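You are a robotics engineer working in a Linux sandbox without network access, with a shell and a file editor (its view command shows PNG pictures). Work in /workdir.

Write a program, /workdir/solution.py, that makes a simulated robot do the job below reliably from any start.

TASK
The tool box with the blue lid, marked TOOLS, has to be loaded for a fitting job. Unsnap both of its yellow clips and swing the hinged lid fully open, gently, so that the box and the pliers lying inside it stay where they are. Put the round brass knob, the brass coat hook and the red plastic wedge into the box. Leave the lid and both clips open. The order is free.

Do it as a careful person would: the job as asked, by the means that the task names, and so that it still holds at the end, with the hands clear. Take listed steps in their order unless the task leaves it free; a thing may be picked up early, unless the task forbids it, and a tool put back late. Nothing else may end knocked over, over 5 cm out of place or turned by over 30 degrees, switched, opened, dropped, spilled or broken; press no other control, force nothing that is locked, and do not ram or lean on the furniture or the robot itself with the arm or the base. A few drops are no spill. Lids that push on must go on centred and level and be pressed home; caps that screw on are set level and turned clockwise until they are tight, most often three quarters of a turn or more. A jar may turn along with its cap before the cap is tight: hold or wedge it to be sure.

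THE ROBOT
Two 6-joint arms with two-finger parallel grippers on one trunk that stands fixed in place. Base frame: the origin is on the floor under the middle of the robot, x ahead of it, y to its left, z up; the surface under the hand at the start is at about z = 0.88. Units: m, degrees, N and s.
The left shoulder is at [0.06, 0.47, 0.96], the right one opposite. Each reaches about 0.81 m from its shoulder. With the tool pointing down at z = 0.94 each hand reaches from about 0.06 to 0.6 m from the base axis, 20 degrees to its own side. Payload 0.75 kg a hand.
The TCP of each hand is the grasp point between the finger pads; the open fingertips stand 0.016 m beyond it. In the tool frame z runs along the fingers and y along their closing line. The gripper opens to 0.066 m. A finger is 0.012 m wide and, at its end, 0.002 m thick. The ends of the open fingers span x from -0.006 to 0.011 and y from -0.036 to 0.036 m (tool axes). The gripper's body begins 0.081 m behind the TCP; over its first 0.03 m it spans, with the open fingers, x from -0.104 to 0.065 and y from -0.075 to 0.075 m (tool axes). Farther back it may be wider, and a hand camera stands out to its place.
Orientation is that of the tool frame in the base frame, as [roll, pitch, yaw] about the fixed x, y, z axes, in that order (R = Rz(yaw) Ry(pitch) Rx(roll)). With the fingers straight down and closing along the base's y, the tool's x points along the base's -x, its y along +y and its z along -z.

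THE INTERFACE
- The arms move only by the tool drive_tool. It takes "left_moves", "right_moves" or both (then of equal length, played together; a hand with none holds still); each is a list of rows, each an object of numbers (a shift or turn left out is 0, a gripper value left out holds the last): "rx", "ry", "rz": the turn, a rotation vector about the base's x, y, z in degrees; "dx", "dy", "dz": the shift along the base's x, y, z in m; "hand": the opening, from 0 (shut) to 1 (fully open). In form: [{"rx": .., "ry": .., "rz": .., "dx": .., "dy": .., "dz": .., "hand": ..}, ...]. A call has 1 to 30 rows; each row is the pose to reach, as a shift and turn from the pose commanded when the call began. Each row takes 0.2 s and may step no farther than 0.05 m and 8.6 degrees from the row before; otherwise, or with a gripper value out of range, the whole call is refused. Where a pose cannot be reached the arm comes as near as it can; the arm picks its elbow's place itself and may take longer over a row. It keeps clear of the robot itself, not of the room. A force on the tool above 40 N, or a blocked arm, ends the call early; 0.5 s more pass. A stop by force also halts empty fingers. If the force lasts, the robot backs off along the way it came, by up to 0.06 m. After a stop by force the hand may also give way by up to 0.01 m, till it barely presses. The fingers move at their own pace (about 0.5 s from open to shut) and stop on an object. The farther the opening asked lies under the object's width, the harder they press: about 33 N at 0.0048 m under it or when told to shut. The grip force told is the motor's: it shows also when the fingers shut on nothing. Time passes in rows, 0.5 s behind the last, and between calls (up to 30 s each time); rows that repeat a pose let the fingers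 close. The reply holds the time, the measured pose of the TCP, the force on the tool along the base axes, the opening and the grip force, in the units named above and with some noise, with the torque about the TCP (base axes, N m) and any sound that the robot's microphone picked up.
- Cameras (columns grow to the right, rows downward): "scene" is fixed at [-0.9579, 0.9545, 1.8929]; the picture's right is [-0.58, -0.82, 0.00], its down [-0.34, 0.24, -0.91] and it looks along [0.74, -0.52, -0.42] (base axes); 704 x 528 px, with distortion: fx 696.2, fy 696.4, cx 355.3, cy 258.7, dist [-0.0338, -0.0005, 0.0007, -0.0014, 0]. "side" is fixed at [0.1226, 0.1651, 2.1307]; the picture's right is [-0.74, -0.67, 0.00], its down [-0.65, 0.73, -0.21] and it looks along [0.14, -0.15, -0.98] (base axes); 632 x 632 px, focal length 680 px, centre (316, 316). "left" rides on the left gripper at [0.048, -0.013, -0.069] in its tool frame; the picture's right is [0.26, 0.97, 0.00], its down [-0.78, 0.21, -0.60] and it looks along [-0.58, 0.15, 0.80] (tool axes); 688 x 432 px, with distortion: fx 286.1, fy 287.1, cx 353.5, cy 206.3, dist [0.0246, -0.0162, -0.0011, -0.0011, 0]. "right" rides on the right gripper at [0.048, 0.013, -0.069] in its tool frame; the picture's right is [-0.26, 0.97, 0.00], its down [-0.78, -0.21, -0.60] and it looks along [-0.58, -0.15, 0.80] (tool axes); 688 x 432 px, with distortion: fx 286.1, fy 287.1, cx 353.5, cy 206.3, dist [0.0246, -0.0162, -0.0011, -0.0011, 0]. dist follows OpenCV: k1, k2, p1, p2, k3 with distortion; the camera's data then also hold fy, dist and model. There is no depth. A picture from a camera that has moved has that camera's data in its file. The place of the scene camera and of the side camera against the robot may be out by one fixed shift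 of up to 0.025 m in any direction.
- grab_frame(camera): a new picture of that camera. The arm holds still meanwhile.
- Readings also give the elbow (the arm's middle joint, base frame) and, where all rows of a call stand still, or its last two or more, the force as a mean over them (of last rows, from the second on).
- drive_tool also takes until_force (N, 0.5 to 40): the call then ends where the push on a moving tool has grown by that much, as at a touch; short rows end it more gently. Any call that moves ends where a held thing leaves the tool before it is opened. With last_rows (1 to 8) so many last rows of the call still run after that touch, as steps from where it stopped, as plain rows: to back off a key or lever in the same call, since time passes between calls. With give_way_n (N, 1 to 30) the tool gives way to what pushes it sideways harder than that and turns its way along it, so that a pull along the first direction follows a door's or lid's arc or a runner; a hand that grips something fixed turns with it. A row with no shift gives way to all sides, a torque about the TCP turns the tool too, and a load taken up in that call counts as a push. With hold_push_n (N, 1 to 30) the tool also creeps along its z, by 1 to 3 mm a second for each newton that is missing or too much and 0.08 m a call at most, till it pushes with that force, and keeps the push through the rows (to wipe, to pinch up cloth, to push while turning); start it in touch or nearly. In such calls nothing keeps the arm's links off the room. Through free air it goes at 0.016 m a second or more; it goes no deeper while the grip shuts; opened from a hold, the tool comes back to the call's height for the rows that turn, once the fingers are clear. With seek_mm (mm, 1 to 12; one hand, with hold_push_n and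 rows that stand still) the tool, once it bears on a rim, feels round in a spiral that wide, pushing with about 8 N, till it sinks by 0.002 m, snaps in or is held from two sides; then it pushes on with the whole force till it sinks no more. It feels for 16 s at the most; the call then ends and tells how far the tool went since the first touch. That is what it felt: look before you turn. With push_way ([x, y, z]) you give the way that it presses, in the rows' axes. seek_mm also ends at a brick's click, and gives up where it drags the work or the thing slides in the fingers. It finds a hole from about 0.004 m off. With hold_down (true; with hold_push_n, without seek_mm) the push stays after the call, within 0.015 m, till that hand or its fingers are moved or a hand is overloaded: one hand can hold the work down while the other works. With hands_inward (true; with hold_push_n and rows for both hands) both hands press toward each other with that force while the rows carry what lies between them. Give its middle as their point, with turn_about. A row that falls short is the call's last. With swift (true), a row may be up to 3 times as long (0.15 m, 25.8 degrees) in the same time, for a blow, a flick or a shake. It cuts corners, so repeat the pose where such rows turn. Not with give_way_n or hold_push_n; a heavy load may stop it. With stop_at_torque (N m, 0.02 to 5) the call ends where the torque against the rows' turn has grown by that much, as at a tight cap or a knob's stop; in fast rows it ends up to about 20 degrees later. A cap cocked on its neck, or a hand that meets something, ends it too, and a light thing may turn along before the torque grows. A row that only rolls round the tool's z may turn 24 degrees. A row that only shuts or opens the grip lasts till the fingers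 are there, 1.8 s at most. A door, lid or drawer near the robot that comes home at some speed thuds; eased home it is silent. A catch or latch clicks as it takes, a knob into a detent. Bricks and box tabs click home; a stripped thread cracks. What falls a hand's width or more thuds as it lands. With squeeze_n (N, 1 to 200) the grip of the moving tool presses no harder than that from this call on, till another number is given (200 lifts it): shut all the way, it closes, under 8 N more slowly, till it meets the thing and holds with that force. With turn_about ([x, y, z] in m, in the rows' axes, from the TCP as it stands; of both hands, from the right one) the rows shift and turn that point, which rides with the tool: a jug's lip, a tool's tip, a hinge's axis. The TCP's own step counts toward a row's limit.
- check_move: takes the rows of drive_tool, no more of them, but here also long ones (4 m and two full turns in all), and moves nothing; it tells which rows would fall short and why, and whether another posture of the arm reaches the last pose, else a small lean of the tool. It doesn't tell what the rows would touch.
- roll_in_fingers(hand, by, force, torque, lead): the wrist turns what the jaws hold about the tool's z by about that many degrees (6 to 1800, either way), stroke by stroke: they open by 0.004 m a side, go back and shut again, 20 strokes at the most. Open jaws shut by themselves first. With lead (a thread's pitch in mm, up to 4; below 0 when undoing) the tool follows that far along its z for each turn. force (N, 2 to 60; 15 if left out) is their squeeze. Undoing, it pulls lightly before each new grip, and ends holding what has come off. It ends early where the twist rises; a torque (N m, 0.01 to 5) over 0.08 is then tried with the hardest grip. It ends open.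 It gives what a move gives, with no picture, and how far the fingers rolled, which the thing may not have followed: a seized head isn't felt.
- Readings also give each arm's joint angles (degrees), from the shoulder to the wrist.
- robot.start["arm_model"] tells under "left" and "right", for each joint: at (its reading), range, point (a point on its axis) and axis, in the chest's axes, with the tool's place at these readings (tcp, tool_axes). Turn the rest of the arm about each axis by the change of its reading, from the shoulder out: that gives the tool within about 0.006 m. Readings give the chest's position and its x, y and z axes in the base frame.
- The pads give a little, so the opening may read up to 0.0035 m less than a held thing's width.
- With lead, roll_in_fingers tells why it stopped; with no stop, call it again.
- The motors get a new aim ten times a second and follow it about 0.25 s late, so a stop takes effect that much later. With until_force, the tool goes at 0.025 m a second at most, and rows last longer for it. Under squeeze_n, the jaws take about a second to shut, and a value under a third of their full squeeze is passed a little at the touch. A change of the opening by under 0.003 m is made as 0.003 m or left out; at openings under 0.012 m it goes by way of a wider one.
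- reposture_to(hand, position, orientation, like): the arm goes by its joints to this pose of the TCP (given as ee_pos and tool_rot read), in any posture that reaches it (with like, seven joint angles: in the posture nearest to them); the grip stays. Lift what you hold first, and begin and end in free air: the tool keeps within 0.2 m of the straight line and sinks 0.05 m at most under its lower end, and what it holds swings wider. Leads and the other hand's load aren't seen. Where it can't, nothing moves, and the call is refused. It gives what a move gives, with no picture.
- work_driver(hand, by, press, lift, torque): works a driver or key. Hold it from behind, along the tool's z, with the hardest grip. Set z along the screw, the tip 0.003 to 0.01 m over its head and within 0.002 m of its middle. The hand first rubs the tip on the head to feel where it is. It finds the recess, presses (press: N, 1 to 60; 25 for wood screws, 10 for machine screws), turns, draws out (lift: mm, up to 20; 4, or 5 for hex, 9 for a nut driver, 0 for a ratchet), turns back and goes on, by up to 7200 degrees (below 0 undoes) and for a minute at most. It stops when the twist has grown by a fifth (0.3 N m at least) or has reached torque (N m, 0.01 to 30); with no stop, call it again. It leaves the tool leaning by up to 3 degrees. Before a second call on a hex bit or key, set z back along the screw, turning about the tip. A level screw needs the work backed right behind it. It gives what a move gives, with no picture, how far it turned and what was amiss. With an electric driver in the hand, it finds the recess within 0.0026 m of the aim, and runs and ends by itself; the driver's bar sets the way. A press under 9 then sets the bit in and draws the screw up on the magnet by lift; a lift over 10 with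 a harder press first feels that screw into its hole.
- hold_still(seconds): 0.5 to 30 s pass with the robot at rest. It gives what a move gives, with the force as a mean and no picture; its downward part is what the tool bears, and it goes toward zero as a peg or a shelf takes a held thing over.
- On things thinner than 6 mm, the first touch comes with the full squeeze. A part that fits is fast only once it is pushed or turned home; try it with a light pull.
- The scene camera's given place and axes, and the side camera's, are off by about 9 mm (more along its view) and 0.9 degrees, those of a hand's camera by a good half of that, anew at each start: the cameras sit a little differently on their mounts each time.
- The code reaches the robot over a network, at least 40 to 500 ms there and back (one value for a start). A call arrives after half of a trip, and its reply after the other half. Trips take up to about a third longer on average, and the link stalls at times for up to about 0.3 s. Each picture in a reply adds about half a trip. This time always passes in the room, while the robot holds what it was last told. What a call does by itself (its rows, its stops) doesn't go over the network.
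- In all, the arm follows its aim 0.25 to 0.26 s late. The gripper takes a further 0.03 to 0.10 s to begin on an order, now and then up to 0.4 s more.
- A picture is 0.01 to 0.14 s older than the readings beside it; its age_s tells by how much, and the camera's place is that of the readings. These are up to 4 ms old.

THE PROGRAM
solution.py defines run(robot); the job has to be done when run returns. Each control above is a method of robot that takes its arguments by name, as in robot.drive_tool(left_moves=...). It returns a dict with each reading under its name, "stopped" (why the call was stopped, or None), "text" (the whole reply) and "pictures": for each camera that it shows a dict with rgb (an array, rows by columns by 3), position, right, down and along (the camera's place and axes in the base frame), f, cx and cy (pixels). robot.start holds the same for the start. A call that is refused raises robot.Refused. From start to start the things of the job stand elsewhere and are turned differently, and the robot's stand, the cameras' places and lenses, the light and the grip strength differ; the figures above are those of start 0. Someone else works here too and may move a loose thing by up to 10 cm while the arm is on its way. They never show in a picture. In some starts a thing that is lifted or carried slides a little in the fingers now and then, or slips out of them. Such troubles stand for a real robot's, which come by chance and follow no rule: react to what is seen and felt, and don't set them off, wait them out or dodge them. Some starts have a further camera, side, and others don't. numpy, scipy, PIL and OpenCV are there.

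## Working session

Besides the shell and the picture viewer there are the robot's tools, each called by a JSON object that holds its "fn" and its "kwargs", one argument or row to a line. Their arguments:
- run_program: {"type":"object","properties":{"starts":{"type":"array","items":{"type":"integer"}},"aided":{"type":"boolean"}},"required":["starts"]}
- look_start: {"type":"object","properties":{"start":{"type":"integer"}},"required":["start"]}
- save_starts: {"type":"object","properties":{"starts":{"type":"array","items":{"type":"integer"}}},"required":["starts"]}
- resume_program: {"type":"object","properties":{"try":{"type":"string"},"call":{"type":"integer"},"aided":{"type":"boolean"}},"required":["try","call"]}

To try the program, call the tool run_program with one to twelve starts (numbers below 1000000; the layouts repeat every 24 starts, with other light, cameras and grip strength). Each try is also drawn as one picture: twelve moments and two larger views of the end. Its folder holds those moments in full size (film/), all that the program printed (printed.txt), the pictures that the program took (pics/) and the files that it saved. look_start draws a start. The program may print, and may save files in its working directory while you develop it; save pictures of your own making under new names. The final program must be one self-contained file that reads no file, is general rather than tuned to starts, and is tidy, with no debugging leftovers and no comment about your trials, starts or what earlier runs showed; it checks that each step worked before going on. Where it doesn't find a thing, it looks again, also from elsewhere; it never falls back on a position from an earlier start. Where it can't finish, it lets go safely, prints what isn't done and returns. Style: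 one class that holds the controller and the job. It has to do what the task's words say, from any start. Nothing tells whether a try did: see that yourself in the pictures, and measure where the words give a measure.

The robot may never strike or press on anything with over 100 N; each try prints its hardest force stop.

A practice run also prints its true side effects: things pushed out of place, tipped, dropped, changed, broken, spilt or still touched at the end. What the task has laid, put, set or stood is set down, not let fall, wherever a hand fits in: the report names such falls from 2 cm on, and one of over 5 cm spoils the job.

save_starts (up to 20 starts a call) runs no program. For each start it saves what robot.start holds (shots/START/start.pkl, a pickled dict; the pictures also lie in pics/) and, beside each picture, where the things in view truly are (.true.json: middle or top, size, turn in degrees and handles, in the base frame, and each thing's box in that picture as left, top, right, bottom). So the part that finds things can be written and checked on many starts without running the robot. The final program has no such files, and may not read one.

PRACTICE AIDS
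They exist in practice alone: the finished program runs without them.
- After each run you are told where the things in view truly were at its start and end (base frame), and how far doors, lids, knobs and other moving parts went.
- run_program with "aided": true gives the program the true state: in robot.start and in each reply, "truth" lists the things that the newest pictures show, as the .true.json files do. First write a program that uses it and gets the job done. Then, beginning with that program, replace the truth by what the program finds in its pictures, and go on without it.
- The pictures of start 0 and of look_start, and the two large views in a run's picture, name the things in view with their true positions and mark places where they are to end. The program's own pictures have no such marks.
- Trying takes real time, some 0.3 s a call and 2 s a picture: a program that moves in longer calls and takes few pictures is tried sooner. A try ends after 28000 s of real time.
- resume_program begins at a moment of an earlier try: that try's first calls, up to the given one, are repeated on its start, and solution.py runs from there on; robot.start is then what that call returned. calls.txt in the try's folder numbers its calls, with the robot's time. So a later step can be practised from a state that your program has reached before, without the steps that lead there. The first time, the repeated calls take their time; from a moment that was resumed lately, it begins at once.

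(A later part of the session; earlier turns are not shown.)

```bash
cd /workdir && cat src/b_arm.py
```

```text
class ToolBoxJob:
    """The controller and the job. A step that cannot be carried out raises RuntimeError."""

    def __init__(self, robot):
        self.robot = robot
        self.state = robot.start
        self.random = np.random.default_rng(0)
        chest = np.array(self.state["chest position"])
        self.shoulder = {hand: chest + self.state["arm_model"][hand]["point"][1] for hand in HANDS}
        self.error = {hand: np.zeros(12) for hand in HANDS}
        self.aim = {hand: self.motors(hand) for hand in HANDS}
        self.target = dict(self.aim)
        self.lean = {hand: np.zeros(6) for hand in HANDS}
        self.trim = {hand: np.zeros(6) for hand in HANDS}
        self.load = {hand: np.zeros((0, 4)) for hand in HANDS}
        self.white = {}
        self.wall = None
        self.box = None
        self.sightings = []
        self.lid = 0.0
        self.clips = {1: 0.0, -1: 0.0}
        self.cups = []
        self.found = {}
        self.held = None

    # ---------------------------------------------------------------- kinematics

    def forward(self, hand, posture):
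        """TCP, tool axes, elbow and wrist for one posture or an array of them."""
        q = np.moveaxis(posture, -1, 0)
        upper = turn(2, q[0]) @ turn(1, q[1])
        fore = upper @ turn(1, q[2] - np.pi / 2)
        axes = fore @ turn(0, q[3]) @ turn(1, q[4]) @ turn(0, q[5]) @ WRIST_TO_TOOL
        elbow = self.shoulder[hand] + upper @ UPPER_ARM
        wrist = elbow + FOREARM * fore[..., 0]
        return wrist + WRIST_TO_TCP * axes[..., 2], axes, elbow, wrist

    def inverse(self, hand, tcp, axes):
        """The postures for tool poses; for a pose out of reach the arm is left stretched."""
        x, y, z = np.moveaxis(tcp - WRIST_TO_TCP * axes[..., 2] - self.shoulder[hand], -1, 0)
        out, upper = np.hypot(x, y), np.linalg.norm(UPPER_ARM)
        span = np.hypot(out, z)
        bend = np.arccos(np.clip((upper ** 2 + span ** 2 - FOREARM ** 2) / (2 * upper * span), -1, 1))
        swing, lift = np.arctan2(y, x), np.arctan2(out, z) - bend - np.arctan2(UPPER_ARM[0], UPPER_ARM[2])
        elbow = turn(1, lift) @ UPPER_ARM
        pitch = np.arctan2(elbow[..., 2] - z, out - elbow[..., 0])
        m = flip(turn(2, swing) @ turn(1, pitch)) @ axes @ WRIST_TO_TOOL.T
        return np.stack([swing, lift, pitch - lift + np.pi / 2, np.arctan2(m[..., 1, 0], -m[..., 2, 0]),
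                         np.arccos(np.clip(m[..., 0, 0], -1, 1)), np.arctan2(m[..., 0, 1], m[..., 0, 2])], -1)

    @staticmethod
    def slack(posture):
        """How far postures keep from the joint limits and from folding the hand onto the forearm."""
        limits = np.minimum(posture - LOWEST, HIGHEST - posture).min(-1)
        return np.minimum(limits, np.maximum(140 * DEG - abs(posture[..., 5]), 90 * DEG - posture[..., 4]))

    def motors(self, hand):
        axes = Rotation.from_euler("xyz", self.state[hand + "_tool_rot"], degrees=True).as_matrix()
        return self.inverse(hand, np.array(self.state[hand + "_ee_pos"]), axes)

    def posture(self, hand):
        return self.motors(hand) + self.error[hand][:6]

    def pose(self, hand):
        return self.forward(hand, self.posture(hand))[:2]

    def width(self, hand):
        return self.state[hand + "_width"]

    # ---------------------------------------------------------------- room to move

    def box_frame(self, box=None):
        x, y, yaw = self.box if box is None else box
        return np.array([x, y, BENCH]), turn(2, yaw)

    def lid_frame(self, angle, box=None):
        origin, axes = self.box_frame(box)
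        return origin + axes @ HINGE, axes @ turn(1, angle)

    def box_blocks(self, lid=True, clips=True):
        place = self.box_frame()
        blocks = []
        for side in (1, -1):
            blocks += [
                block([side * (HALF_DEPTH - WALL), -HALF_LENGTH, 0], [side * HALF_DEPTH, HALF_LENGTH, HEIGHT], *place),
                block([-HALF_DEPTH, side * (HALF_LENGTH - WALL), 0], [HALF_DEPTH, side * HALF_LENGTH, HEIGHT], *place),
                block([-0.055, side * HALF_LENGTH, 0.105], [0.055, side * 0.246, 0.119], *place)]
            if clips:
                top, outer = (0.13, 0.178) if self.clips[side] > 75 * DEG else (0.178, 0.178)
                blocks.append(block([FIN_FRONT, side * 0.085, 0.085], [-HALF_DEPTH, side * outer, top], *place))
        if lid:
            place = self.lid_frame(self.lid)
            blocks += [block([-LID_RADIUS, -0.196, 0], [0, 0.196, LID_THICKNESS], *place),
                       block([-TAB_RADIUS, -0.04, TAB_STEP], [-LID_RADIUS, 0.04, LID_THICKNESS], *place)]
        return blocks

    def room_blocks(self, without=None):
        """The drawer fronts, the robot's own stand and whatever is on the bench beside the box."""
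        blocks = [block([self.wall, -2, 0], [2, 2, 2]), block([-0.3, -0.04, 0], [-0.08, 0.04, 2])]
        blocks += [block([-0.14, -0.09, -0.2], [0.08, 0.09, 0.02], self.shoulder[hand]) for hand in HANDS]
        for x, y in self.cups:
            blocks += [block([-0.05, -0.029, 0], [0.05, 0.029, 0.08], np.array([x, y, BENCH]), turn(2, angle * DEG))
                       for angle in (0, 60, 120)]
        return blocks + [cuboid for name in self.found if name != without for cuboid in self.thing_blocks(name)]

    def clearance(self, hand, postures, blocks, opening=FULL_OPENING, load=None, tips_down=False):
        """The least gap to the blocks and the bench in each posture; tips_down lets the tips touch the bench."""
        finger = FINGER + [0, opening / 2, 0, 0]
        spheres = np.vstack([PALM, finger, finger * [1, -1, 1, 1], self.load[hand] if load is None else load])
        tcp, axes, elbow, wrist = self.forward(hand, postures)
        forearm = wrist[:, None] + (elbow - wrist)[:, None] * np.linspace(0, 1, 7)[:, None]
        centres = np.concatenate([forearm, tcp[:, None] + spheres[:, :3] @ flip(axes)], axis=1)
        radii = np.r_[np.full(7, 0.04), spheres[:, 3]]
        height = (centres[..., 2] - radii - BENCH)[:, :7 + len(PALM) if tips_down else None]
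        return np.minimum((distance_to(blocks, centres) - radii).min(1), height.min(1))

    def route(self, hand, goal):
        """Postures that lead from the present one to the goal, well clear of everything."""
        blocks, start = self.room_blocks() + self.box_blocks(), self.posture(hand)
        ends = np.array([start, goal])
        end_gaps, end_slack = self.clearance(hand, ends, blocks, self.width(hand)), min(self.slack(ends).min(), 0)
        end_tcps, end_axes = self.forward(hand, ends)[:2]

        def free(a, b):
            path = np.linspace(a, b, 3 + int(abs(b - a).max() / (2 * DEG)))
            away = np.linalg.norm(self.forward(hand, path)[0][:, None] - end_tcps, axis=2)
            needed = np.minimum((end_gaps - 0.25 * abs(end_gaps) - 0.002 + 0.2 * away).min(1), 0.035)
            return (self.slack(path).min() >= end_slack - 1e-6
                    and (self.clearance(hand, path, blocks, self.width(hand)) >= needed).all())

        if free(start, goal):
            return [goal]
        shifts = grid((0, -0.04, -0.09), (0,), (0, 0.05, 0.1, 0.16, 0.22))[1:, None]
        raised = self.inverse(hand, end_tcps + shifts, end_axes).reshape(-1, 6)
        hindmost = end_tcps[:, 0].min() - 0.01 if len(self.load[hand]) else -np.inf
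        for spread in (15 * DEG, 30 * DEG):
            strewn = start + (goal - start) * self.random.random((250, 1)) + self.random.normal(0, spread, (250, 6))
            nodes = np.vstack([raised, REST, strewn])
            nodes = nodes[self.forward(hand, nodes)[0][:, 0] > hindmost]
            nodes = nodes[(self.slack(nodes) > 0) & (self.clearance(hand, nodes, blocks, self.width(hand)) > 0.02)]
            nodes = np.vstack([ends, nodes[:70]])
            cost = 0.3 + np.linalg.norm((nodes[:, None] - nodes) * [2, 2, 2, 1, 1, 0.5], axis=2)
            checked = {}
            while True:
                before = dijkstra(cost, indices=1, return_predecessors=True)[1]
                if before[0] < 0:
                    break
                chain = [0]
                while chain[-1] != 1:
                    chain.append(before[chain[-1]])
                for i, j in zip(chain, chain[1:]):
                    if (i, j) not in checked:
                        checked[i, j] = checked[j, i] = free(nodes[i], nodes[j])
                    if not checked[i, j]:
                        cost[i, j] = cost[j, i] = 0
                        break
                else:
                    return list(nodes[chain[1:]])
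        raise RuntimeError(f"the {hand} arm has no free way")

    # ---------------------------------------------------------------- moving

    def borne(self, hand, postures):
        """The motor postures under which the arm, sagging, takes these postures."""
        reach = np.linalg.norm((self.forward(hand, postures)[3] - self.shoulder[hand])[..., :2], axis=-1)
        return postures - self.error[hand][:6] + SAG + reach[..., None] * SAG_BY_REACH

    def orders(self, hand, path):
        """Motor postures that bring the soft, sticky joints along a path, in twenty steps to each leg."""
        legs = zip([self.target[hand], *path], path)
        postures = np.vstack([self.target[hand]] + [np.linspace(a, b, 21)[1:] for a, b in legs])
        leans = [self.lean[hand]]
        for change in np.diff(postures, axis=0):
            leans.append(np.clip(leans[-1] + change / (0.15 * DEG), -1, 1))
        self.target[hand], self.lean[hand] = postures[-1], leans[-1]
        return np.vstack([self.aim[hand], (self.borne(hand, postures) + FRICTION * leans)[1:]])

    def drive(self, paths, opening=None, step=0.035):
        """Moves one hand or both through postures."""
        orders, effort = {hand: self.orders(hand, path) for hand, path in paths.items()}, 1e-6
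        for hand, motors in orders.items():
            tcp, axes = self.forward(hand, motors)[:2]
            turned = Rotation.from_matrix(axes[1:] @ flip(axes[:-1])).magnitude()
            effort = np.maximum(effort, np.max([np.linalg.norm(np.diff(tcp, axis=0), axis=1) / step, turned / (7 * DEG),
                                                abs(np.diff(motors, axis=0)).max(1) / (9 * DEG)], axis=0))
        clock = np.r_[0, np.cumsum(effort)]
        ticks = np.linspace(0, clock[-1], int(np.ceil(clock[-1])) + 1)[1:]
        grip = {} if opening is None else {"hand": float(np.clip(opening / FULL_OPENING, 0, 1))}
        for part in np.array_split(ticks, int(np.ceil(len(ticks) / 25))):
            moves = {}
            for hand, motors in orders.items():
                rows = np.stack([np.interp(part, clock, joint) for joint in motors.T], axis=1)
                tcp, axes = self.forward(hand, np.vstack([self.aim[hand], rows]))[:2]
                values = np.c_[tcp - tcp[0], Rotation.from_matrix(axes @ axes[0].T).as_rotvec(degrees=True)][1:]
                moves[hand + "_moves"] = [dict(zip(("dx", "dy", "dz", "rx", "ry", "rz"), row), **grip)
                                          for row in values.tolist()]
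                self.aim[hand] = rows[-1]
            try:
                self.state = self.robot.drive_tool(**moves)
                trouble = self.state["stopped"]
            except self.robot.Refused as refusal:
                trouble = f"refused: {refusal}"
            if trouble:
                for hand in paths:
                    self.target[hand], self.trim[hand] = self.posture(hand), np.zeros(6)
                    self.aim[hand], self.lean[hand] = self.borne(hand, self.target[hand]), np.zeros(6)
                raise RuntimeError(f"a move was {trouble}")

    def grip(self, hand, opening):
        self.drive({hand: [self.target[hand]]}, opening)
        return self.width(hand)

    def park(self, hand):
        if abs(self.target[hand] - REST).max() > 1 * DEG:
            self.drive({hand: self.route(hand, REST)})

    def travel(self, hand, goal):
        """Moves a hand through free air, with the other one out of its way."""
        self.park(HANDS[hand == "left"])
        self.trim[hand] = np.zeros(6)
        self.drive({hand: self.route(hand, goal)})

    def settle(self, hand, tcp, axes, within=0.0015):
        """Takes up what the soft joints have left between the tool and a pose in free air."""
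        goal = self.inverse(hand, tcp, axes)
        for _ in range(3):
            if np.linalg.norm(self.pose(hand)[0] - tcp) < within:
                break
            self.trim[hand] = np.clip(self.target[hand] - self.posture(hand), -2.5 * DEG, 2.5 * DEG)
            self.drive({hand: [goal + self.trim[hand]]})

    def slide(self, hand, tcp, axes, step=0.012):
        """Moves the tool along a straight line."""
        start, start_axes = self.forward(hand, self.target[hand] - self.trim[hand])[:2]
        share = np.linspace(0, 1, 7)[1:, None]
        between = Rotation.from_rotvec(share * Rotation.from_matrix(axes @ start_axes.T).as_rotvec()).as_matrix()
        path = self.inverse(hand, start + share * (tcp - start), between @ start_axes)
        self.drive({hand: path + self.trim[hand]}, step=step)


    def back_off(self, hand):
        """Draws the tool back along itself, as far as that gains it room."""
        tcp, axes = self.pose(hand)
        path = self.inverse(hand, tcp - np.linspace(0, 0.2, 11)[:, None] * axes[:, 2], axes)
        path = path[:max(1, np.cumprod(self.slack(path) > 0).sum())]
        gaps = self.clearance(hand, path, self.room_blocks() + self.box_blocks(), self.width(hand))
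        self.trim[hand] = np.zeros(6)
        self.drive({hand: path[:np.minimum(gaps, 0.025).argmax() + 1]}, step=0.015)
```

```bash
cd /workdir && cat src/e_plan.py
```

```text
    # ---------------------------------------------------------------- planning

    def strain(self, hand, name, tcps, tools, opening):
        """The price of paths, on which a thing is handled, for coming near the joint limits or anything else."""
        paths, blocks = self.inverse(hand, tcps, tools), self.room_blocks(without=name) + self.box_blocks()
        cost = price((8 * DEG - self.slack(paths).min(1)) / (6.5 * DEG), abs(np.diff(paths, axis=1)).max((1, 2)))
        usable = cost < BARRED + 4
        gap = self.clearance(hand, paths[usable].reshape(-1, 6), blocks, opening, tips_down=True)
        cost[usable] += price((0.022 - gap.reshape(-1, paths.shape[1]).min(1)) / 0.016)
        return cost + 3 * BARRED * ~usable

    def holds(self, hand, name, place=None, press=False):
        """The ways to grasp a thing, or to press on it, the cheapest first; TCP and tool axes are in its frame."""
        rest, place = self.found[name][0], self.found[name][1] if place is None else place
        x, y, height, tips, width, is_round, top = THINGS[name][1][rest][1]
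        if press:
            height, tips, width = top, top, 0.0
        spin, tilt = DEG * grid(range(0, 360, 20 if is_round or press else 180), range(-50, 51, 5)).T
        tools = turn(2, spin) @ turn(1, tilt) @ DOWN
        depth = (height - tips - 0.006 * abs(np.sin(tilt))) / np.cos(tilt)
        tcps = [x, y, height] + (depth - TIP)[:, None] * tools[..., 2]
        origin, axes = self.thing_frame(place)
        points = origin + (tcps[:, None] - tools[:, None, :, 2] * [[0], [APPROACH]]) @ axes.T
        cost = self.strain(hand, name, points, (axes @ tools)[:, None], 0 if press else FULL_OPENING) + 0.3 * abs(tilt)
        loads = (self.bulk(name) - tcps[:, None]) @ tools
        return [{"price": cost[i], "hand": hand, "tilt": tilt[i], "tcp": tcps[i], "axes": tools[i], "width": width,
                 "load": loads[i]} for i in np.argsort(cost) if cost[i] < BARRED]

    def landing(self, name, holds):
        """The best of the holds for setting a thing down on a free spot in the box, with the way up from there."""
        if not holds:
            return {"price": 9 * BARRED}
        hand, width, (origin, axes) = holds[0]["hand"], holds[0]["width"], self.box_frame()
        blocks, middle = self.room_blocks(without=name) + self.box_blocks(), self.bulk(name)[:, 2].mean()
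        prices, tilts, loads = (np.array([hold[key] for hold in holds]) for key in ("price", "tilt", "load"))
        lowest = np.array([-0.075, -0.165, -2 * np.pi, -25 * DEG, -20 * DEG, 0])
        highest = np.array([0.075, 0.165, 2 * np.pi, 25 * DEG, 20 * DEG, 40 * DEG])

        def rate(chosen, values):
            x, y, yaw, pitch, roll, lean = values.T
            tool = turn(2, yaw) @ turn(0, roll) @ turn(1, tilts[chosen] + pitch) @ DOWN
            heights = (loads[chosen] @ flip(tool))[..., 2]
            tips = tool[:, 2] @ grid((-0.006, 0.006), (-width / 2, width / 2), (TIP,)).T
            hang = np.minimum(heights.min(1), tips.min(1))
            tcp = origin + np.c_[x, y, WALL + 0.002 - hang] @ axes.T
            rise = np.linspace(0, HEIGHT + 0.03, 5)[:, None]
            tcps = tcp[:, None] + rise * (tool[..., 2] / tool[:, 2:, 2])[:, None]
            leaning = (unit(np.cross(Z, self.shoulder[hand] - tcp)) * lean[:, None])[:, None] * [[0], [0], [0], [0.5], [1]]
            tools = Rotation.from_rotvec(leaning.reshape(-1, 3)).as_matrix().reshape(-1, 5, 3, 3) @ tool[:, None]
            cost = prices[chosen] + self.strain(hand, name, tcps, tools, width + 2 * RELEASE)
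            usable = cost < 3 * BARRED
            points = tcps[usable, :, None] + loads[chosen][usable, None] @ flip(tools[usable])
            points[:, 0, :, 2] = BENCH + 2 * WALL
            cost[usable] += price((0.015 - distance_to(blocks, points).min((1, 2))) / 0.014)
            drop = heights.mean(1) - hang - middle
            return cost + price(drop / 0.016, pitch ** 2 / 0.3, roll ** 2 / 0.2, lean / 2), tcps, tools

        odds = np.exp(prices.min() - prices)
        chosen = self.random.choice(len(holds), 5000, p=odds / odds.sum())
        values = self.random.uniform(lowest, highest, (5000, 6))
        for spread in (0.15, 0.1, 0.06, 0.04, 0.02, 0.01):
            best = np.argsort(rate(chosen, values)[0])[:int(400 * spread) + 4]
            copies = np.tile(best, 800 // len(best))
            varied = np.arange(len(copies)) >= len(best)
            noise = self.random.normal(0, spread, (len(copies), 6)) * [0.15, 0.15, 2, 1.3, 1, 1.4]
            chosen, values = chosen[copies], np.clip(values[copies] + varied[:, None] * noise, lowest, highest)
            swap = varied & (self.random.random(len(chosen)) < 0.4)
            wanted = tilts[chosen[swap]] + self.random.normal(0, 2 * spread, swap.sum())
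            chosen[swap] = (prices + 20 * abs(tilts - wanted[:, None])).argmin(1)
        cost, tcps, tools = rate(chosen, values)
        best = cost.argmin()
        self.report = values[best]
        return {"price": cost[best], "hold": holds[chosen[best]], "tcps": tcps[best], "axes": tools[best]}

    def shifting(self, name):
        """The best way to bring a thing to a handier place on the bench, carried or drawn by the fingertips."""
        place, bulk = self.found[name][1], self.bulk(name)
        blocks, front = self.room_blocks(without=name) + self.box_blocks(), min(place[0], self.box[0] - HALF_DEPTH - 0.06)
        length, way, spin = grid((0.05, 0.09, 0.14, 0.2), np.arange(0, 360, 30) * DEG, (0, 50 * DEG, -50 * DEG)).T
        shifts = np.c_[length * np.cos(way), length * np.sin(way), spin]
        places = place + shifts[:, None] * np.linspace(0, 1, 5)[:, None]
        origins, axes = places * [1, 1, 0] + Z * BENCH, turn(2, places[..., 2])
        gaps = distance_to(blocks, origins[:, :, None] + bulk @ flip(axes)).min(2)
        ends = places[:, -1]
        on_bench = (ends[:, 0] >= front) & (abs(ends[:, 1] - self.box[1]) <= max(abs(place[1] - self.box[1]), 0.45))
        free = np.flatnonzero(on_bench & (gaps.min(1) >= min(gaps[0, 0] - 0.001, 0.008)) & (gaps[:, -1] > 0.015))
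        moves = {}
        for hand, press in itertools.product(HANDS, (False, True)):
            for hold in self.holds(hand, name, press=press)[:20]:
                tcps, tools = (origins + axes @ hold["tcp"])[free], (axes @ hold["axes"])[free]
                cost = hold["price"] + self.strain(hand, name, tcps, tools, hold["width"]) + 4 * length[free]
                cost += press * (2 + BARRED * (spin[free] != 0))
                for i, *move in zip(free, cost, tcps, tools):
                    if move[0] < moves.get(i, {"price": BARRED})["price"]:
                        moves[i] = dict(zip(("price", "tcps", "axes"), move), hold=hold)
        plans = []
        for taker in HANDS:
            onward = {i: self.holds(taker, name, ends[i]) for i in moves}
            costs = {i: moves[i]["price"] + 3 * holds[0]["price"] for i, holds in onward.items() if holds}
            if costs:
                i = min(costs, key=costs.get)
                plans.append(dict(moves[i], price=moves[i]["price"] + self.landing(name, onward[i])["price"], end=ends[i]))
        return min(plans, key=lambda plan: plan["price"], default={"price": 9 * BARRED})
```

```bash
cd /workdir && cat src/f_job.py
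```

```text
    # ---------------------------------------------------------------- the box

    def inspect_clip(self, hand, side):
        """Looks at a clip, notes its angle and corrects the place of the box."""
        for distance in (0.15, 0.15, 0.25):
            origin, axes = self.box_frame()
            view = self.look(origin + axes @ [-0.135, side * 0.11, 0.145], axes @ [0.7, 0, -1], distance, [hand])
            if view and self.find_box([view], side):
                return
        raise RuntimeError("a clip could not be seen")

    def open_clip(self, side):
        """Takes a clip by its fin and turns it until its bar is off the lid."""
        hand = "left" if side > 0 else "right"
        self.inspect_clip(hand, side)
        for _ in range(3):
            if self.clips[side] > CLIP_OPEN - 10 * DEG:
                return
            origin, axes = self.box_frame()
            tcp, back = origin + axes @ [FIN_FRONT - 0.004, side * CLIP_PIVOT[1], CLIP_PIVOT[2]], -axes[:, 0]
            start = self.clips[side] if self.clips[side] > 8 * DEG else 0
            tools = axes @ turn(0, -side * np.linspace(start, CLIP_OPEN + 10 * DEG, 11)) @ frame(X, Z)
            self.travel(hand, self.inverse(hand, tcp + APPROACH * back, tools[0]))
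            self.grip(hand, 0.035)
            for gap in (APPROACH, 0.012):
                self.slide(hand, tcp + gap * back, tools[0])
                self.settle(hand, tcp + gap * back, tools[0])
            for _ in range(3):
                self.slide(hand, tcp, tools[0])
                width = self.grip(hand, 0)
                if 0.002 < width < 0.011:
                    self.drive({hand: self.inverse(hand, tcp, tools[1:]) + self.trim[hand]})
                    self.clips[side], tools = CLIP_OPEN, tools[::-1]
                    break
                self.grip(hand, 0.035)
                tcp = tcp + 0.006 * (back if width > 0.01 else -back)
            self.grip(hand, 0.035)
            self.slide(hand, tcp + 0.06 * back, tools[0])
            self.grip(hand, FULL_OPENING)
            self.inspect_clip(hand, side)
        if self.clips[side] <= CLIP_OPEN - 10 * DEG:
            raise RuntimeError(f"the {hand} clip did not open")

    def inspect_lid(self, hand):
        for distance in (0.2, 0.2, 0.3):
            origin, axes = self.box_frame()
            view = self.look(origin + axes @ [0, 0, 0.24], axes @ [1, 0, -0.5], distance, [hand])
            maps = self.evidence([view] if view else [], "blue")
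            angle = self.best_angle(maps, self.lid_parts)
            if self.agreement(maps, self.lid_parts(angle), 5000) > 0.6:
                self.lid = angle
                return
        raise RuntimeError("the lid could not be seen")

    def lifting_pose(self, angle, tool, gap=None):
        """The TCP with which the upper fingertip bears under the lid's tab; a gap keeps it off the tab."""
        radius = 0.2165 + 0.006 * np.clip((angle / DEG - 55) / 20, 0, 1)
        depth = min(TAB_STEP, LID_OPENING * np.cos(angle)) if gap is None else -gap
        origin, axes = self.lid_frame(angle)
        return origin + axes @ [-radius, 0, depth] - TIP * tool[:, 2] - (LID_OPENING / 2 + 0.001) * Z

    def open_lid(self):
        """Raises the lid on a fingertip and eases it back against its stop, or the drawers if they come first."""
        self.box = np.mean(self.sightings, axis=0)
        hand, (hinge, axes) = "left" if self.box[1] > 0 else "right", self.lid_frame(0)
        room = np.arcsin(np.clip((self.wall - hinge[0] - LID_THICKNESS) / TAB_RADIUS, -1, 1))
        top = min(LID_OPEN + 1.5 * DEG, 91.2 * DEG + room)
        if self.lid:
            self.inspect_lid(hand)
        start = min(self.lid, top - 12 * DEG) if self.lid > 6 * DEG else 0
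        tool, back = axes @ frame(X, Y if hand == "left" else -Y), -axes[:, 0]
        tcp = self.lifting_pose(start, tool, gap=0.005)
        self.travel(hand, self.inverse(hand, tcp + APPROACH * back, tool))
        self.grip(hand, LID_OPENING)
        for gap in (APPROACH, 0):
            self.slide(hand, tcp + gap * back, tool)
            self.settle(hand, tcp + gap * back, tool)
        angles = np.r_[np.arange(start + 5 * DEG, top - 12 * DEG, 6 * DEG), top - 10 * DEG]
        self.trim[hand], self.lid = np.zeros(6), top
        self.drive({hand: [self.inverse(hand, self.lifting_pose(angle, tool), tool) for angle in angles]}, step=0.012)
        with contextlib.suppress(RuntimeError):
            self.slide(hand, self.lifting_pose(top, tool), tool, step=0.004)
        self.slide(hand, self.pose(hand)[0] + 0.06 * back + 0.005 * Z, tool)
        self.grip(hand, FULL_OPENING)
        self.inspect_lid(hand)
        if self.lid < top - 8 * DEG:
            raise RuntimeError("the lid is not fully open")

    # ---------------------------------------------------------------- the things

    def hold_pose(self, name, hold, back=0.0):
        origin, axes = self.thing_frame(self.found[name][1])
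        return origin + axes @ (hold["tcp"] - back * hold["axes"][:, 2]), axes @ hold["axes"]

    def take(self, name, hold):
        """Comes down on a thing, watching it, and grasps it or presses on it."""
        hand = hold["hand"]
        self.travel(hand, self.inverse(hand, *self.hold_pose(name, hold, APPROACH)))
        for back in (APPROACH, 0.018):
            self.slide(hand, *self.hold_pose(name, hold, back))
            self.settle(hand, *self.hold_pose(name, hold, back))
            if not self.track(hand, name):
                raise RuntimeError(f"the {name} is no longer where it was")
            if not hold["width"]:
                self.grip(hand, 0)
                self.slide(hand, *self.hold_pose(name, hold), step=0.008)
                return
        self.slide(hand, *self.hold_pose(name, hold), step=0.006)
        if abs(self.grip(hand, 0) - hold["width"]) > 0.006:
            raise RuntimeError(f"the {name} was not grasped well")
        self.held = name, hold
        self.load[hand] = np.c_[hold["load"], np.full(len(hold["load"]), 0.001)]

    def check_grasp(self):
        name, hold = self.held
        if self.width(hold["hand"]) < 0.003:
            raise RuntimeError(f"the {name} slipped from the fingers")

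    def release(self, name, hold):
        """Opens the fingers just enough, and notes where the thing then lies."""
        hand = hold["hand"]
        tcp, tool = self.pose(hand)
        axes = tool @ hold["axes"].T
        self.found[name] = self.found[name][0], np.r_[(tcp - axes @ hold["tcp"])[:2], np.arctan2(axes[1, 0], axes[0, 0])]
        self.held, self.load[hand] = None, np.zeros((0, 4))
        self.grip(hand, self.width(hand) + 2 * RELEASE)

    def shift(self, name, plan):
        """Moves a thing over the bench, just clear of it or drawn along under the fingertips."""
        hold, hand = plan["hold"], plan["hold"]["hand"]
        self.take(name, hold)
        tcps = plan["tcps"] + self.hold_pose(name, hold)[0] - plan["tcps"][0] + Z * (0.012 if hold["width"] else -0.006)
        self.drive({hand: self.inverse(hand, tcps, plan["axes"]) + self.trim[hand]}, step=0.01)
        if hold["width"]:
            self.slide(hand, tcps[-1] - 0.011 * Z, plan["axes"][-1], step=0.005)
        self.release(name, hold)
        self.slide(hand, tcps[-1] - APPROACH * plan["axes"][-1][:, 2], plan["axes"][-1])
        self.grip(hand, FULL_OPENING)

    def put_in(self, name, plan):
        """Carries a thing into the box and sets it down; tells whether it is then seen to lie there."""
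        hold, hand, tcps, tools = plan["hold"], plan["hold"]["hand"], plan["tcps"], plan["axes"]
        path = self.inverse(hand, tcps, tools)
        self.take(name, hold)
        self.slide(hand, *self.hold_pose(name, hold, APPROACH))
        self.check_grasp()
        self.travel(hand, path[-1])
        self.settle(hand, tcps[-1], tools[-1], within=0.003)
        self.check_grasp()
        self.drive({hand: path[-2:0:-1] + self.trim[hand]}, step=0.015)
        near = tcps[0] + 0.3 * (tcps[1] - tcps[0])
        self.slide(hand, near, tools[0])
        self.settle(hand, near, tools[0])
        self.slide(hand, tcps[0], tools[0], step=0.005)
        self.release(name, hold)
        self.drive({hand: path[1:] + self.trim[hand]}, step=0.015)
        self.grip(hand, FULL_OPENING)
        return self.track(hand, name)

    def let_go(self):
        """After a failed step: sets down what is still held, where it was taken, and gets the hands clear."""
        if self.held:
            name, hold = self.held
            hand = hold["hand"]
            if self.width(hand) > 0.003:
                self.back_off(hand)
                self.travel(hand, self.inverse(hand, *self.hold_pose(name, hold, APPROACH)))
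                self.slide(hand, *self.hold_pose(name, hold, 0.002), step=0.008)
            self.release(name, hold)
        for hand in HANDS:
            if abs(self.target[hand] - REST).max() > 1 * DEG:
                self.grip(hand, self.width(hand) + 2 * RELEASE)
                self.back_off(hand)
                self.grip(hand, FULL_OPENING)

    def stow(self, name):
        """Gets a thing into the box; one that lies awkwardly is first shifted on the bench."""
        shifts = 0
        for _ in range(9):
            self.locate(name)
            if self.in_box(self.found[name][1]):
                return
            plan = min((self.landing(name, self.holds(hand, name)) for hand in HANDS), key=lambda plan: plan["price"])
            detour = self.shifting(name) if plan["price"] > HANDY and shifts < 4 else plan
            try:
                if detour["price"] < plan["price"] - 0.5:
                    shifts += 1
                    self.shift(name, detour)
                elif plan["price"] < BARRED and self.put_in(name, plan):
                    return
            except RuntimeError as trouble:
                print(f"Trying again, as {trouble}.")
                self.let_go()
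        raise RuntimeError(f"the {name} could not be set down in it")

    # ---------------------------------------------------------------- the job

    def get_bearings(self):
        views = self.survey()
        if not self.find_box(views):
            raise RuntimeError("the tool box was not found")
        self.find_cups(views)
        for name in LOAD:
            if name not in self.found:
                self.attempt(f"the {name}", self.locate, name,
                             self.peaks(self.thing_evidence(views, name), BENCH + 0.008, 0.04, 3))

    def attempt(self, what, step, *arguments):
        """Tries a step up to three times, getting the hands clear after each failure; tells whether it worked."""
        for failures in range(4):
            try:
                if failures or self.held:
                    self.let_go()
                if failures < 3:
                    step(*arguments)
                    return True
            except (RuntimeError, self.robot.Refused) as trouble:
                print(f"Trouble with {what}: {trouble}.")
        return False

    def run(self):
        undone = ["the left clip", "the right clip", "the lid", *(f"the {name}" for name in LOAD)]

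        def do(what, step, *arguments):
            if self.attempt(what, step, *arguments):
                undone.remove(what)
            return what not in undone

        if (self.attempt("the first look", self.get_bearings)
                and do("the left clip", self.open_clip, 1) and do("the right clip", self.open_clip, -1)
                and do("the lid", self.open_lid) and self.attempt("the pliers", self.locate, "pliers", [self.box[:2]])):
            # What lies on the side that the box stands away from goes first, while there is a choice of spots.
            sides = {name: (place[1] - self.box[1]) * self.box[1] for name, (_, place) in self.found.items()}
            for name in sorted(LOAD, key=lambda name: sides.get(name, 1) > 0):
                do(f"the {name}", self.stow, name)
        for hand in HANDS:
            self.attempt(f"the {hand} arm", self.park, hand)
        print(f"Not done: {', '.join(undone)}." if undone else "The box is open and loaded.")
```

```bash
cd /workdir && cat src/c_cal.py src/d_see.py
```

```text
    # ---------------------------------------------------------------- cameras

    def view(self, hand, picture=None):
        """A picture of a hand camera, freed of distortion, with the camera's nominal place on the tool."""
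        picture = picture or self.robot.grab_frame(camera=hand)["pictures"][hand]
        lens = np.array([[picture["f"], 0, picture["cx"]], [0, picture.get("fy", picture["f"]), picture["cy"]], Z])
        rgb = np.ascontiguousarray(picture["rgb"], np.uint8)
        maps = cv2.initUndistortRectifyMap(lens, np.array(picture.get("dist", [0.0] * 5)), None, lens,
                                           rgb.shape[1::-1], cv2.CV_32FC1)
        motors = self.motors(hand)
        tcp, axes = self.forward(hand, motors)[:2]
        return {"hand": hand, "motors": motors, "lens": lens, "opening": self.width(hand),
                "rgb": cv2.remap(rgb, *maps, cv2.INTER_CUBIC, borderMode=cv2.BORDER_REPLICATE),
                "mount": (picture["position"] - tcp) @ axes,
                "mount axes": axes.T @ frame(np.array(picture["along"]), np.array(picture["right"]))}

    def camera(self, view, error=None):
        """The true place and axes of the camera that took a view."""
        error = self.error[view["hand"]] if error is None else error
        tcp, axes = self.forward(view["hand"], view["motors"] + error[:6])[:2]
        return (tcp + axes @ (view["mount"] + error[6:9]),
                axes @ Rotation.from_rotvec(error[9:]).as_matrix() @ view["mount axes"])

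    @staticmethod
    def matches(views):
        """Features that two views share: the views' numbers and the two rays in camera axes."""
        sift, features, shared = cv2.SIFT_create(900, contrastThreshold=0.02), [], []
        for view in views:
            grey = cv2.cvtColor(view["rgb"], cv2.COLOR_RGB2GRAY)
            bright = cv2.medianBlur(grey, 9) > 0.35 * np.percentile(grey, 95)
            points, looks = sift.detectAndCompute(grey, cv2.erode(bright.astype(np.uint8), np.ones((7, 7))))
            if len(points) > 20:
                pixels = np.array([(*point.pt, 1) for point in points]) - [0.25, 0.25, 0]
                features.append((unit(pixels @ np.linalg.inv(view["lens"]).T), np.sqrt(looks / looks.sum(1)[:, None])))
            else:
                features.append(None)
        for i, j in itertools.combinations([k for k, found in enumerate(features) if found], 2):
            unlike = 1 - features[i][1] @ features[j][1].T
            best, two = unlike.argmin(1), np.partition(unlike, 1, axis=1)[:, :2]
            good = (unlike.argmin(0)[best] == np.arange(len(best))) & (two[:, 0] < 0.6 * two[:, 1])
            shared.append(np.c_[np.tile([i, j], (good.sum(), 1)), features[i][0][good], features[j][0][best[good]]])
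        shared = np.vstack(shared)
        return shared[:, :2].astype(int).T, shared[:, 2:].reshape(-1, 2, 3).transpose(1, 0, 2)

    def calibrate(self, views):
        """Finds each arm's errors, such that the rays of shared features meet, and the drawer fronts."""
        pairs, rays = self.matches(views)
        spread = np.tile(ERROR_SPREAD, 2)

        def meet(scaled):
            errors = dict(zip(HANDS, (scaled * spread).reshape(2, 12)))
            places, axes = map(np.array, zip(*(self.camera(view, errors[view["hand"]]) for view in views)))
            (a, b), base = apply(axes[pairs], rays), places[pairs[1]] - places[pairs[0]]
            normal = np.cross(a, b)
            miss = (normal * base).sum(1) / np.sqrt((np.cross(a, base) ** 2 + np.cross(b, base) ** 2).sum(1) + 1e-9)
            depths = [(np.cross(base, ray) * normal).sum(1) / ((normal ** 2).sum(1) + 1e-9) for ray in (b, a)]
            return miss, np.array(depths), places[pairs[0]] + depths[0][:, None] * a

        scaled = np.zeros(24)
        for tolerance in np.geomspace(3 * DEG, 0.07 * DEG, 22):
            miss, depths, points = meet(scaled)
            near = (depths.min(0) > 0.1) & (depths.max(0) < 1.0) & (points[:, 2] > BENCH - 0.1)
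            weight = near / (tolerance * (1 + (miss / (2 * tolerance)) ** 2)) * 0.4
            slope = np.array([meet(scaled + 1e-4 * e)[0] - miss for e in np.eye(24)]).T / 1e-4 * weight[:, None]
            information = slope.T @ slope + np.eye(24)
            scaled -= np.linalg.solve(information, slope.T @ (miss * weight) + scaled)
        self.error = dict(zip(HANDS, (scaled * spread).reshape(2, 12)))
        good = near & (abs(miss) < 3 * tolerance)
        upright = points[good & (points[:, 2] > BENCH + 0.02), 0]
        self.report = (good.sum(), near.sum(), np.sqrt(np.diag(np.linalg.inv(information))).round(2))
        self.wall = np.median(upright) - 0.024
        return good.sum() > 400

    def survey(self):
        """Looks round with both hands, which also calibrates them."""
        views = [self.view(hand, self.state["pictures"][hand]) for hand in HANDS]
        for posture in SURVEY:
            self.drive({hand: [posture * MIRROR[hand]] for hand in HANDS}, FULL_OPENING)
            views += [self.view(hand) for hand in HANDS]
        self.drive({hand: [REST] for hand in HANDS})
        if not self.calibrate(views):
            raise RuntimeError("the cameras could not be calibrated")
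        self.balance(views)
        return views

    def look(self, target, way, distance, hands=None):
        """A view of a point, along about that way and from that far or somewhat more; None if no arm gets one."""
        for hand in hands or sorted(HANDS, key=lambda hand: abs(self.shoulder[hand][1] - target[1])):
            ways, far = unit(unit(way) + self.random.normal(0, 0.25, (2000, 3))), self.random.uniform(0, 0.14, 2000)
            axes = frame(ways, self.random.normal(size=(2000, 3)))
            tcps = target - (distance + far)[:, None] * (axes @ [-0.15, 0, 1])
            postures, eyes = self.inverse(hand, tcps, axes), tcps + axes @ [0.048, 0, -0.069]
            sight = eyes[:, None] + (target - eyes)[:, None] * np.linspace(0, 0.88, 24)[:, None]
            cost = 3 * np.arccos(ways @ unit(way)) + 15 * far + 0.4 * np.linalg.norm(postures - self.posture(hand), axis=1)
            usable = np.flatnonzero(self.slack(postures) > 4 * DEG)
            usable = usable[self.clearance(hand, postures[usable], self.room_blocks() + self.box_blocks()) > 0.03]
            usable = usable[distance_to(self.box_blocks(), sight[usable]).min(1) > 0.01]
            if len(usable):
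                self.travel(hand, postures[usable[cost[usable].argmin()]])
                return self.view(hand)
        return None

    # ---------------------------------------------------------------- seeing

    def silhouette(self, view, parts):
        """The pixels that convex parts cover in a view."""
        if "place" not in view:
            view["place"], axes = self.camera(view)
            view["projection"] = axes @ view["lens"].T
        mask = np.zeros(view["rgb"].shape[:2], np.uint8)
        for part in parts:
            points = (part - view["place"]) @ view["projection"]
            ahead = points[:, 2] > 0.01
            if not ahead.all():
                front, back = points[ahead, None], points[~ahead]
                cut = front + (back - front) * (front[..., 2:] - 0.01) / (front - back)[..., 2:]
                points = np.vstack([points[ahead], cut.reshape(-1, 3)])
            if len(points):
                outline = cv2.convexHull((16 * points[:, :2] / points[:, 2:]).astype(np.int32))
                cv2.fillConvexPoly(mask, outline, 1, shift=4)
        return mask

    def fingers(self, view):
        tcp, axes = self.forward(view["hand"], view["motors"] + self.error[view["hand"]][:6])[:2]
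        finger = np.vstack([grid((-0.009, 0.013), (-0.003, 0.005), (TIP + 0.003,)),
                            grid((-0.009, 0.022), (-0.003, 0.051), (-0.075,))]) + Y * view["opening"] / 2
        return [tcp + finger * [1, side, 1] @ axes.T for side in (1, -1)]

    def drawer_fronts(self):
        return grid((self.wall + 0.02, 3), (-3, 3), (BENCH, 3))

    @staticmethod
    def chroma(view):
        red, green, blue = np.moveaxis(np.log(cv2.GaussianBlur(view["rgb"].astype(np.float32), (0, 0), 0.8) + 8), -1, 0)
        return np.dstack([red - green, blue - green])

    def balance(self, views):
        """Takes each camera's white from the labels of the drawers."""
        labels = grid((self.wall,), (-0.6, 0.4), (BENCH + 0.05, BENCH + 0.45))
        for hand in HANDS:
            samples = []
            for view in (view for view in views if view["hand"] == hand):
                dimmest = view["rgb"].min(2)
                shown = (self.silhouette(view, [labels]) > 0) & (view["rgb"].max(2) < 250)
                samples.append(self.chroma(view)[shown & (dimmest > 0.6 * np.percentile(dimmest, 99))])
            self.white[hand] = np.median(np.vstack(samples), axis=0)

    def evidence(self, views, colour, screens=()):
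        """For each view, how each pixel speaks for (1) or against (-1) a colour; 0 where something hides it."""
        maps = []
        for view in views:
            chroma = self.chroma(view) - self.white[view["hand"]]
            tests = [(chroma @ np.float32(weights) - threshold) / soft for *weights, threshold, soft in COLOURS[colour]]
            hidden = self.silhouette(view, [*screens, *self.fingers(view)])
            maps.append((view, np.clip(np.min(tests, axis=0), -1, 1) * (1 - hidden)))
        return maps

    def tally(self, maps, parts):
        """Over the parts' silhouettes: the sum of the evidence and the count of pixels that give any."""
        total = count = 0.0
        for view, evidence in maps:
            mask = self.silhouette(view, parts)
            left, top, width, height = cv2.boundingRect(mask)
            covered = evidence[top:top + height, left:left + width] * mask[top:top + height, left:left + width]
            total, count = total + covered.sum(), count + np.count_nonzero(covered)
        return total, count

    def agreement(self, maps, parts, least=60):
        """From -1 to 1: how well the pixels under the parts have their colour; near 0 if too few show."""
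        total, count = self.tally(maps, parts)
        return total / max(count, least)

    @staticmethod
    def peaks(maps, height, size, count, low=(0.15, -1.0), high=(0.75, 0.8)):
        """The places on a level where the views agree best on a patch of about that size."""
        xs, ys = np.arange(low[0], high[0], 0.004), np.arange(low[1], high[1], 0.004)
        points = np.dstack([*np.meshgrid(xs, ys, indexing="ij"), np.full((len(xs), len(ys)), height)])
        total, seen = np.zeros((2, len(xs), len(ys)), np.float32)
        for view, evidence in maps:
            pixels = ((points - view["place"]) @ view["projection"]).astype(np.float32)
            pixels = np.where(pixels[..., 2:] > 0.01, pixels[..., :2] / np.maximum(pixels[..., 2:], 0.01), -9)
            level = cv2.dilate(cv2.remap(evidence, pixels, None, cv2.INTER_LINEAR), np.ones((3, 3)))
            total, seen = total + level, seen + (level != 0)
        patches = cv2.GaussianBlur(np.maximum(total / (seen + 0.5), 0), (0, 0), size / 0.012)
        tops = np.argwhere((patches == cv2.dilate(patches, np.ones((11, 11)))) & (patches > 0.02))
        return [points[i, j, :2] for i, j in sorted(tops, key=lambda top: -patches[tuple(top)])[:count]]

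    @staticmethod
    def climb(merit, start, steps, rounds=4):
        """A pattern search for the best values near the start."""
        best, value = np.array(start, float), merit(start)
        for moves in (np.diag(steps) / 2 ** k for k in range(rounds)):
            for _ in range(8):
                before = value
                for move in (*moves, *-moves):
                    tried = merit(best + move)
                    if tried > value:
                        best, value = best + move, tried
                if value == before:
                    break
        return best, value

    def lid_parts(self, angle, box=None):
        origin, axes = self.lid_frame(angle, box)
        return [origin + corners(part) @ axes.T for part in LID]

    def clip_parts(self, side, angle, box=None):
        origin, axes = self.box_frame(box)
        return [origin + (CLIP_PIVOT * [1, side, 1] + corners(part) @ turn(0, side * angle)) @ axes.T for part in CLIP]

    def find_box(self, views, side=None):
        """Places the box by its lid and clips, and reads the clip on that side; tells whether the views agree."""
        blue, yellow = self.evidence(views, "blue"), self.evidence(views, "yellow")
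        starts = [(*spot, 0) for spot in self.peaks(blue, BENCH + HEIGHT, 0.2, 1)] if self.box is None else [self.box]
        clips = dict(self.clips)

        def clip_parts(box):
            return [part for key in ([side] if side else clips) for part in self.clip_parts(key, clips[key], box)]

        def merit(box):
            return self.tally(blue, self.lid_parts(self.lid, box))[0] + 2 * self.tally(yellow, clip_parts(box))[0]

        for box in starts:
            for _ in range(2):
                if side:
                    clips[side] = self.best_angle(yellow, lambda angle: self.clip_parts(side, angle, box))
                box = self.climb(merit, box, [0.016, 0.016, 4 * DEG], 6)[0]
            self.report = self.agreement(blue, self.lid_parts(self.lid, box)), self.agreement(yellow, clip_parts(box), 600)
            if (self.agreement(blue, self.lid_parts(self.lid, box)) > 0.6
                    and self.agreement(yellow, clip_parts(box), 600) > (0.3 if side else -0.3)):
                self.box, self.clips = box, clips
                self.sightings = [box] + [old for old in self.sightings if np.linalg.norm((old - box)[:2]) < 0.015]
                return True
        return False

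    def best_angle(self, maps, parts):
        return max(np.arange(0, 105) * DEG, key=lambda angle: self.tally(maps, parts(angle))[0])

    def find_cups(self, views):
        self.cups = []
        for colour in ("blue", "yellow"):
            maps = self.evidence(views, colour, self.screens())
            for place in self.peaks(maps, BENCH + 0.05, 0.1, 2):
                place = self.climb(lambda at: self.tally(maps, [CUP[0] + [*at, BENCH]])[0], place, [0.016, 0.016])[0]
                if self.agreement(maps, [CUP[0] + [*place, BENCH]], 1) > -0.3:
                    self.cups.append(place)
                    break

    def screens(self):
        """Whatever hides the bench or the floor of the box."""
        return ([self.drawer_fronts()] + [corners(cuboid, 0.004) for cuboid in self.box_blocks()]
                + [CUP[0] * 1.2 + [*place, BENCH - 0.006] for place in self.cups])

    def in_box(self, place):
        origin, axes = self.box_frame()
        x, y = (place[:2] - origin[:2]) @ axes[:2, :2]
        return abs(x) < HALF_DEPTH and abs(y) < HALF_LENGTH

    def thing_frame(self, place):
        return np.array([*place[:2], BENCH + WALL * self.in_box(place)]), turn(2, place[2])

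    def thing_parts(self, name, rest, place):
        origin, axes = self.thing_frame(np.asarray(place))
        return [origin + part @ axes.T for part in THINGS[name][1][rest][0]]

    def thing_blocks(self, name):
        rest, place = self.found[name]
        return [block(part.min(0), part.max(0), *self.thing_frame(place)) for part in THINGS[name][1][rest][0]]

    def bulk(self, name):
        """Points along the upper and lower rim of the cuboid round a thing, in its own frame."""
        points = np.vstack(THINGS[name][1][self.found[name][0]][0])
        shares = grid(np.linspace(0, 1, 7), np.linspace(0, 1, 4), (0, 1))
        return points.min(0) + shares[(shares[:, :2] % 1 == 0).any(1)] * np.ptp(points, axis=0)

    def fit_thing(self, maps, name, spot):
        """How much a thing can explain near a spot, with its way of lying and its place."""
        fits = []
        for rest, (parts, _) in enumerate(THINGS[name][1]):
            def merit(place):
                return self.tally(maps, self.thing_parts(name, rest, place))[0]

            middle = np.mean([part.mean(0) for part in parts], axis=0)
            rough = [self.climb(merit, (*(spot - (turn(2, yaw) @ middle)[:2]), yaw), [0.01, 0.01, 12 * DEG], 2)
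                     for yaw in np.arange(0, 360, 24) * DEG]
            place, value = self.climb(merit, max(rough, key=lambda fit: fit[1])[0], [0.002, 0.002, 3 * DEG], 3)
            fits.append((value * (0.92 if rest else 1), name, rest, place))
        return max(fits, key=lambda fit: fit[0])

    def shows(self, maps, name, rest, place, share):
        """Whether a view shows at least that share of a thing at that place, and from near enough."""
        (view, evidence), parts = maps[0], self.thing_parts(name, rest, place)
        points = (np.vstack(parts) - view["place"]) @ view["projection"]
        pixels = points[:, :2] / np.maximum(points[:, 2:], 0.01)
        framed = ((pixels > 0) & (pixels < evidence.shape[::-1])).all(1).mean()
        total, count = self.tally(maps, parts)
        self.report = name, rest, round(total / max(count, 1), 2), round(framed * count / max(self.silhouette(view, parts).sum(), 1), 2)
        return (points[:, 2].max() < 0.42 and framed * count > share * self.silhouette(view, parts).sum()
                and total > (0.1 if self.in_box(place) else 0.55) * count)

    def thing_evidence(self, views, name):
        others = [corners(cuboid, 0.004) for other in self.found if other != name for cuboid in self.thing_blocks(other)]
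        return self.evidence(views, THINGS[name][0], self.screens() + others)

    def recognise(self, view, name):
        """Notes what a view clearly shows of a thing's colour; returns the spots that it leaves unclear."""
        maps, unclear = self.thing_evidence([view], name), []
        for spot in self.peaks(maps, BENCH + 0.008, 0.04, 3):
            if name not in self.found:
                fits = [self.fit_thing(maps, other, spot) for other in THINGS if THINGS[other][0] == THINGS[name][0]
                        and (other == name or other not in self.found or not self.in_box(self.found[other][1]))]
                _, best, rest, place = max(fits, key=lambda fit: fit[0])
                if self.shows(maps, best, rest, place, 0.8):
                    self.found[best] = rest, place
                else:
                    unclear.append(spot)
        return unclear

    def track(self, hand, name):
        """Corrects a thing's place from a new view; tells whether it is still about where it was."""
        maps, (rest, before) = self.thing_evidence([self.view(hand)], name), self.found[name]
        spin = 0 if THINGS[name][1][rest][1][5] else 3 * DEG
        place = self.climb(lambda at: self.tally(maps, self.thing_parts(name, rest, at))[0], before, [0.003, 0.003, spin])[0]
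        if not self.shows(maps, name, rest, place, 0.4):
            return False
        self.found[name] = rest, place
        return np.linalg.norm((place - before) * [1, 1, 0.06]) < 0.015

    def locate(self, name, spots=()):
        """Finds a thing: where it was last, at the given spots, or else anywhere on the bench or in the box."""
        spots = [*([self.found.pop(name)[1][:2]] if name in self.found else []), *spots]
        wider = [*grid(self.wall - np.array([0.26, 0.09]), np.arange(-0.75, 0.6, 0.16)),
                 *(self.box[:2] + grid((0.02,), (-0.12, 0, 0.12)))]
        wider.sort(key=lambda spot: np.linalg.norm(spot - [*spots, self.box[:2]][0]))
        tried = []
        while spots or wider:
            spot, distance = (spots.pop(0), 0.1) if spots else (wider.pop(0), 0.22)
            if distance < 0.2:
                if sum(np.linalg.norm(spot - earlier) < 0.03 for earlier in tried) > 1 or len(tried) > 12:
                    continue
                tried.append(spot)
            view = self.look(np.r_[spot, BENCH + 0.012], -Z, distance)
            if view:
                spots += self.recognise(view, name)
            if name in self.found:
                return
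        raise RuntimeError(f"the {name} was not found")
```

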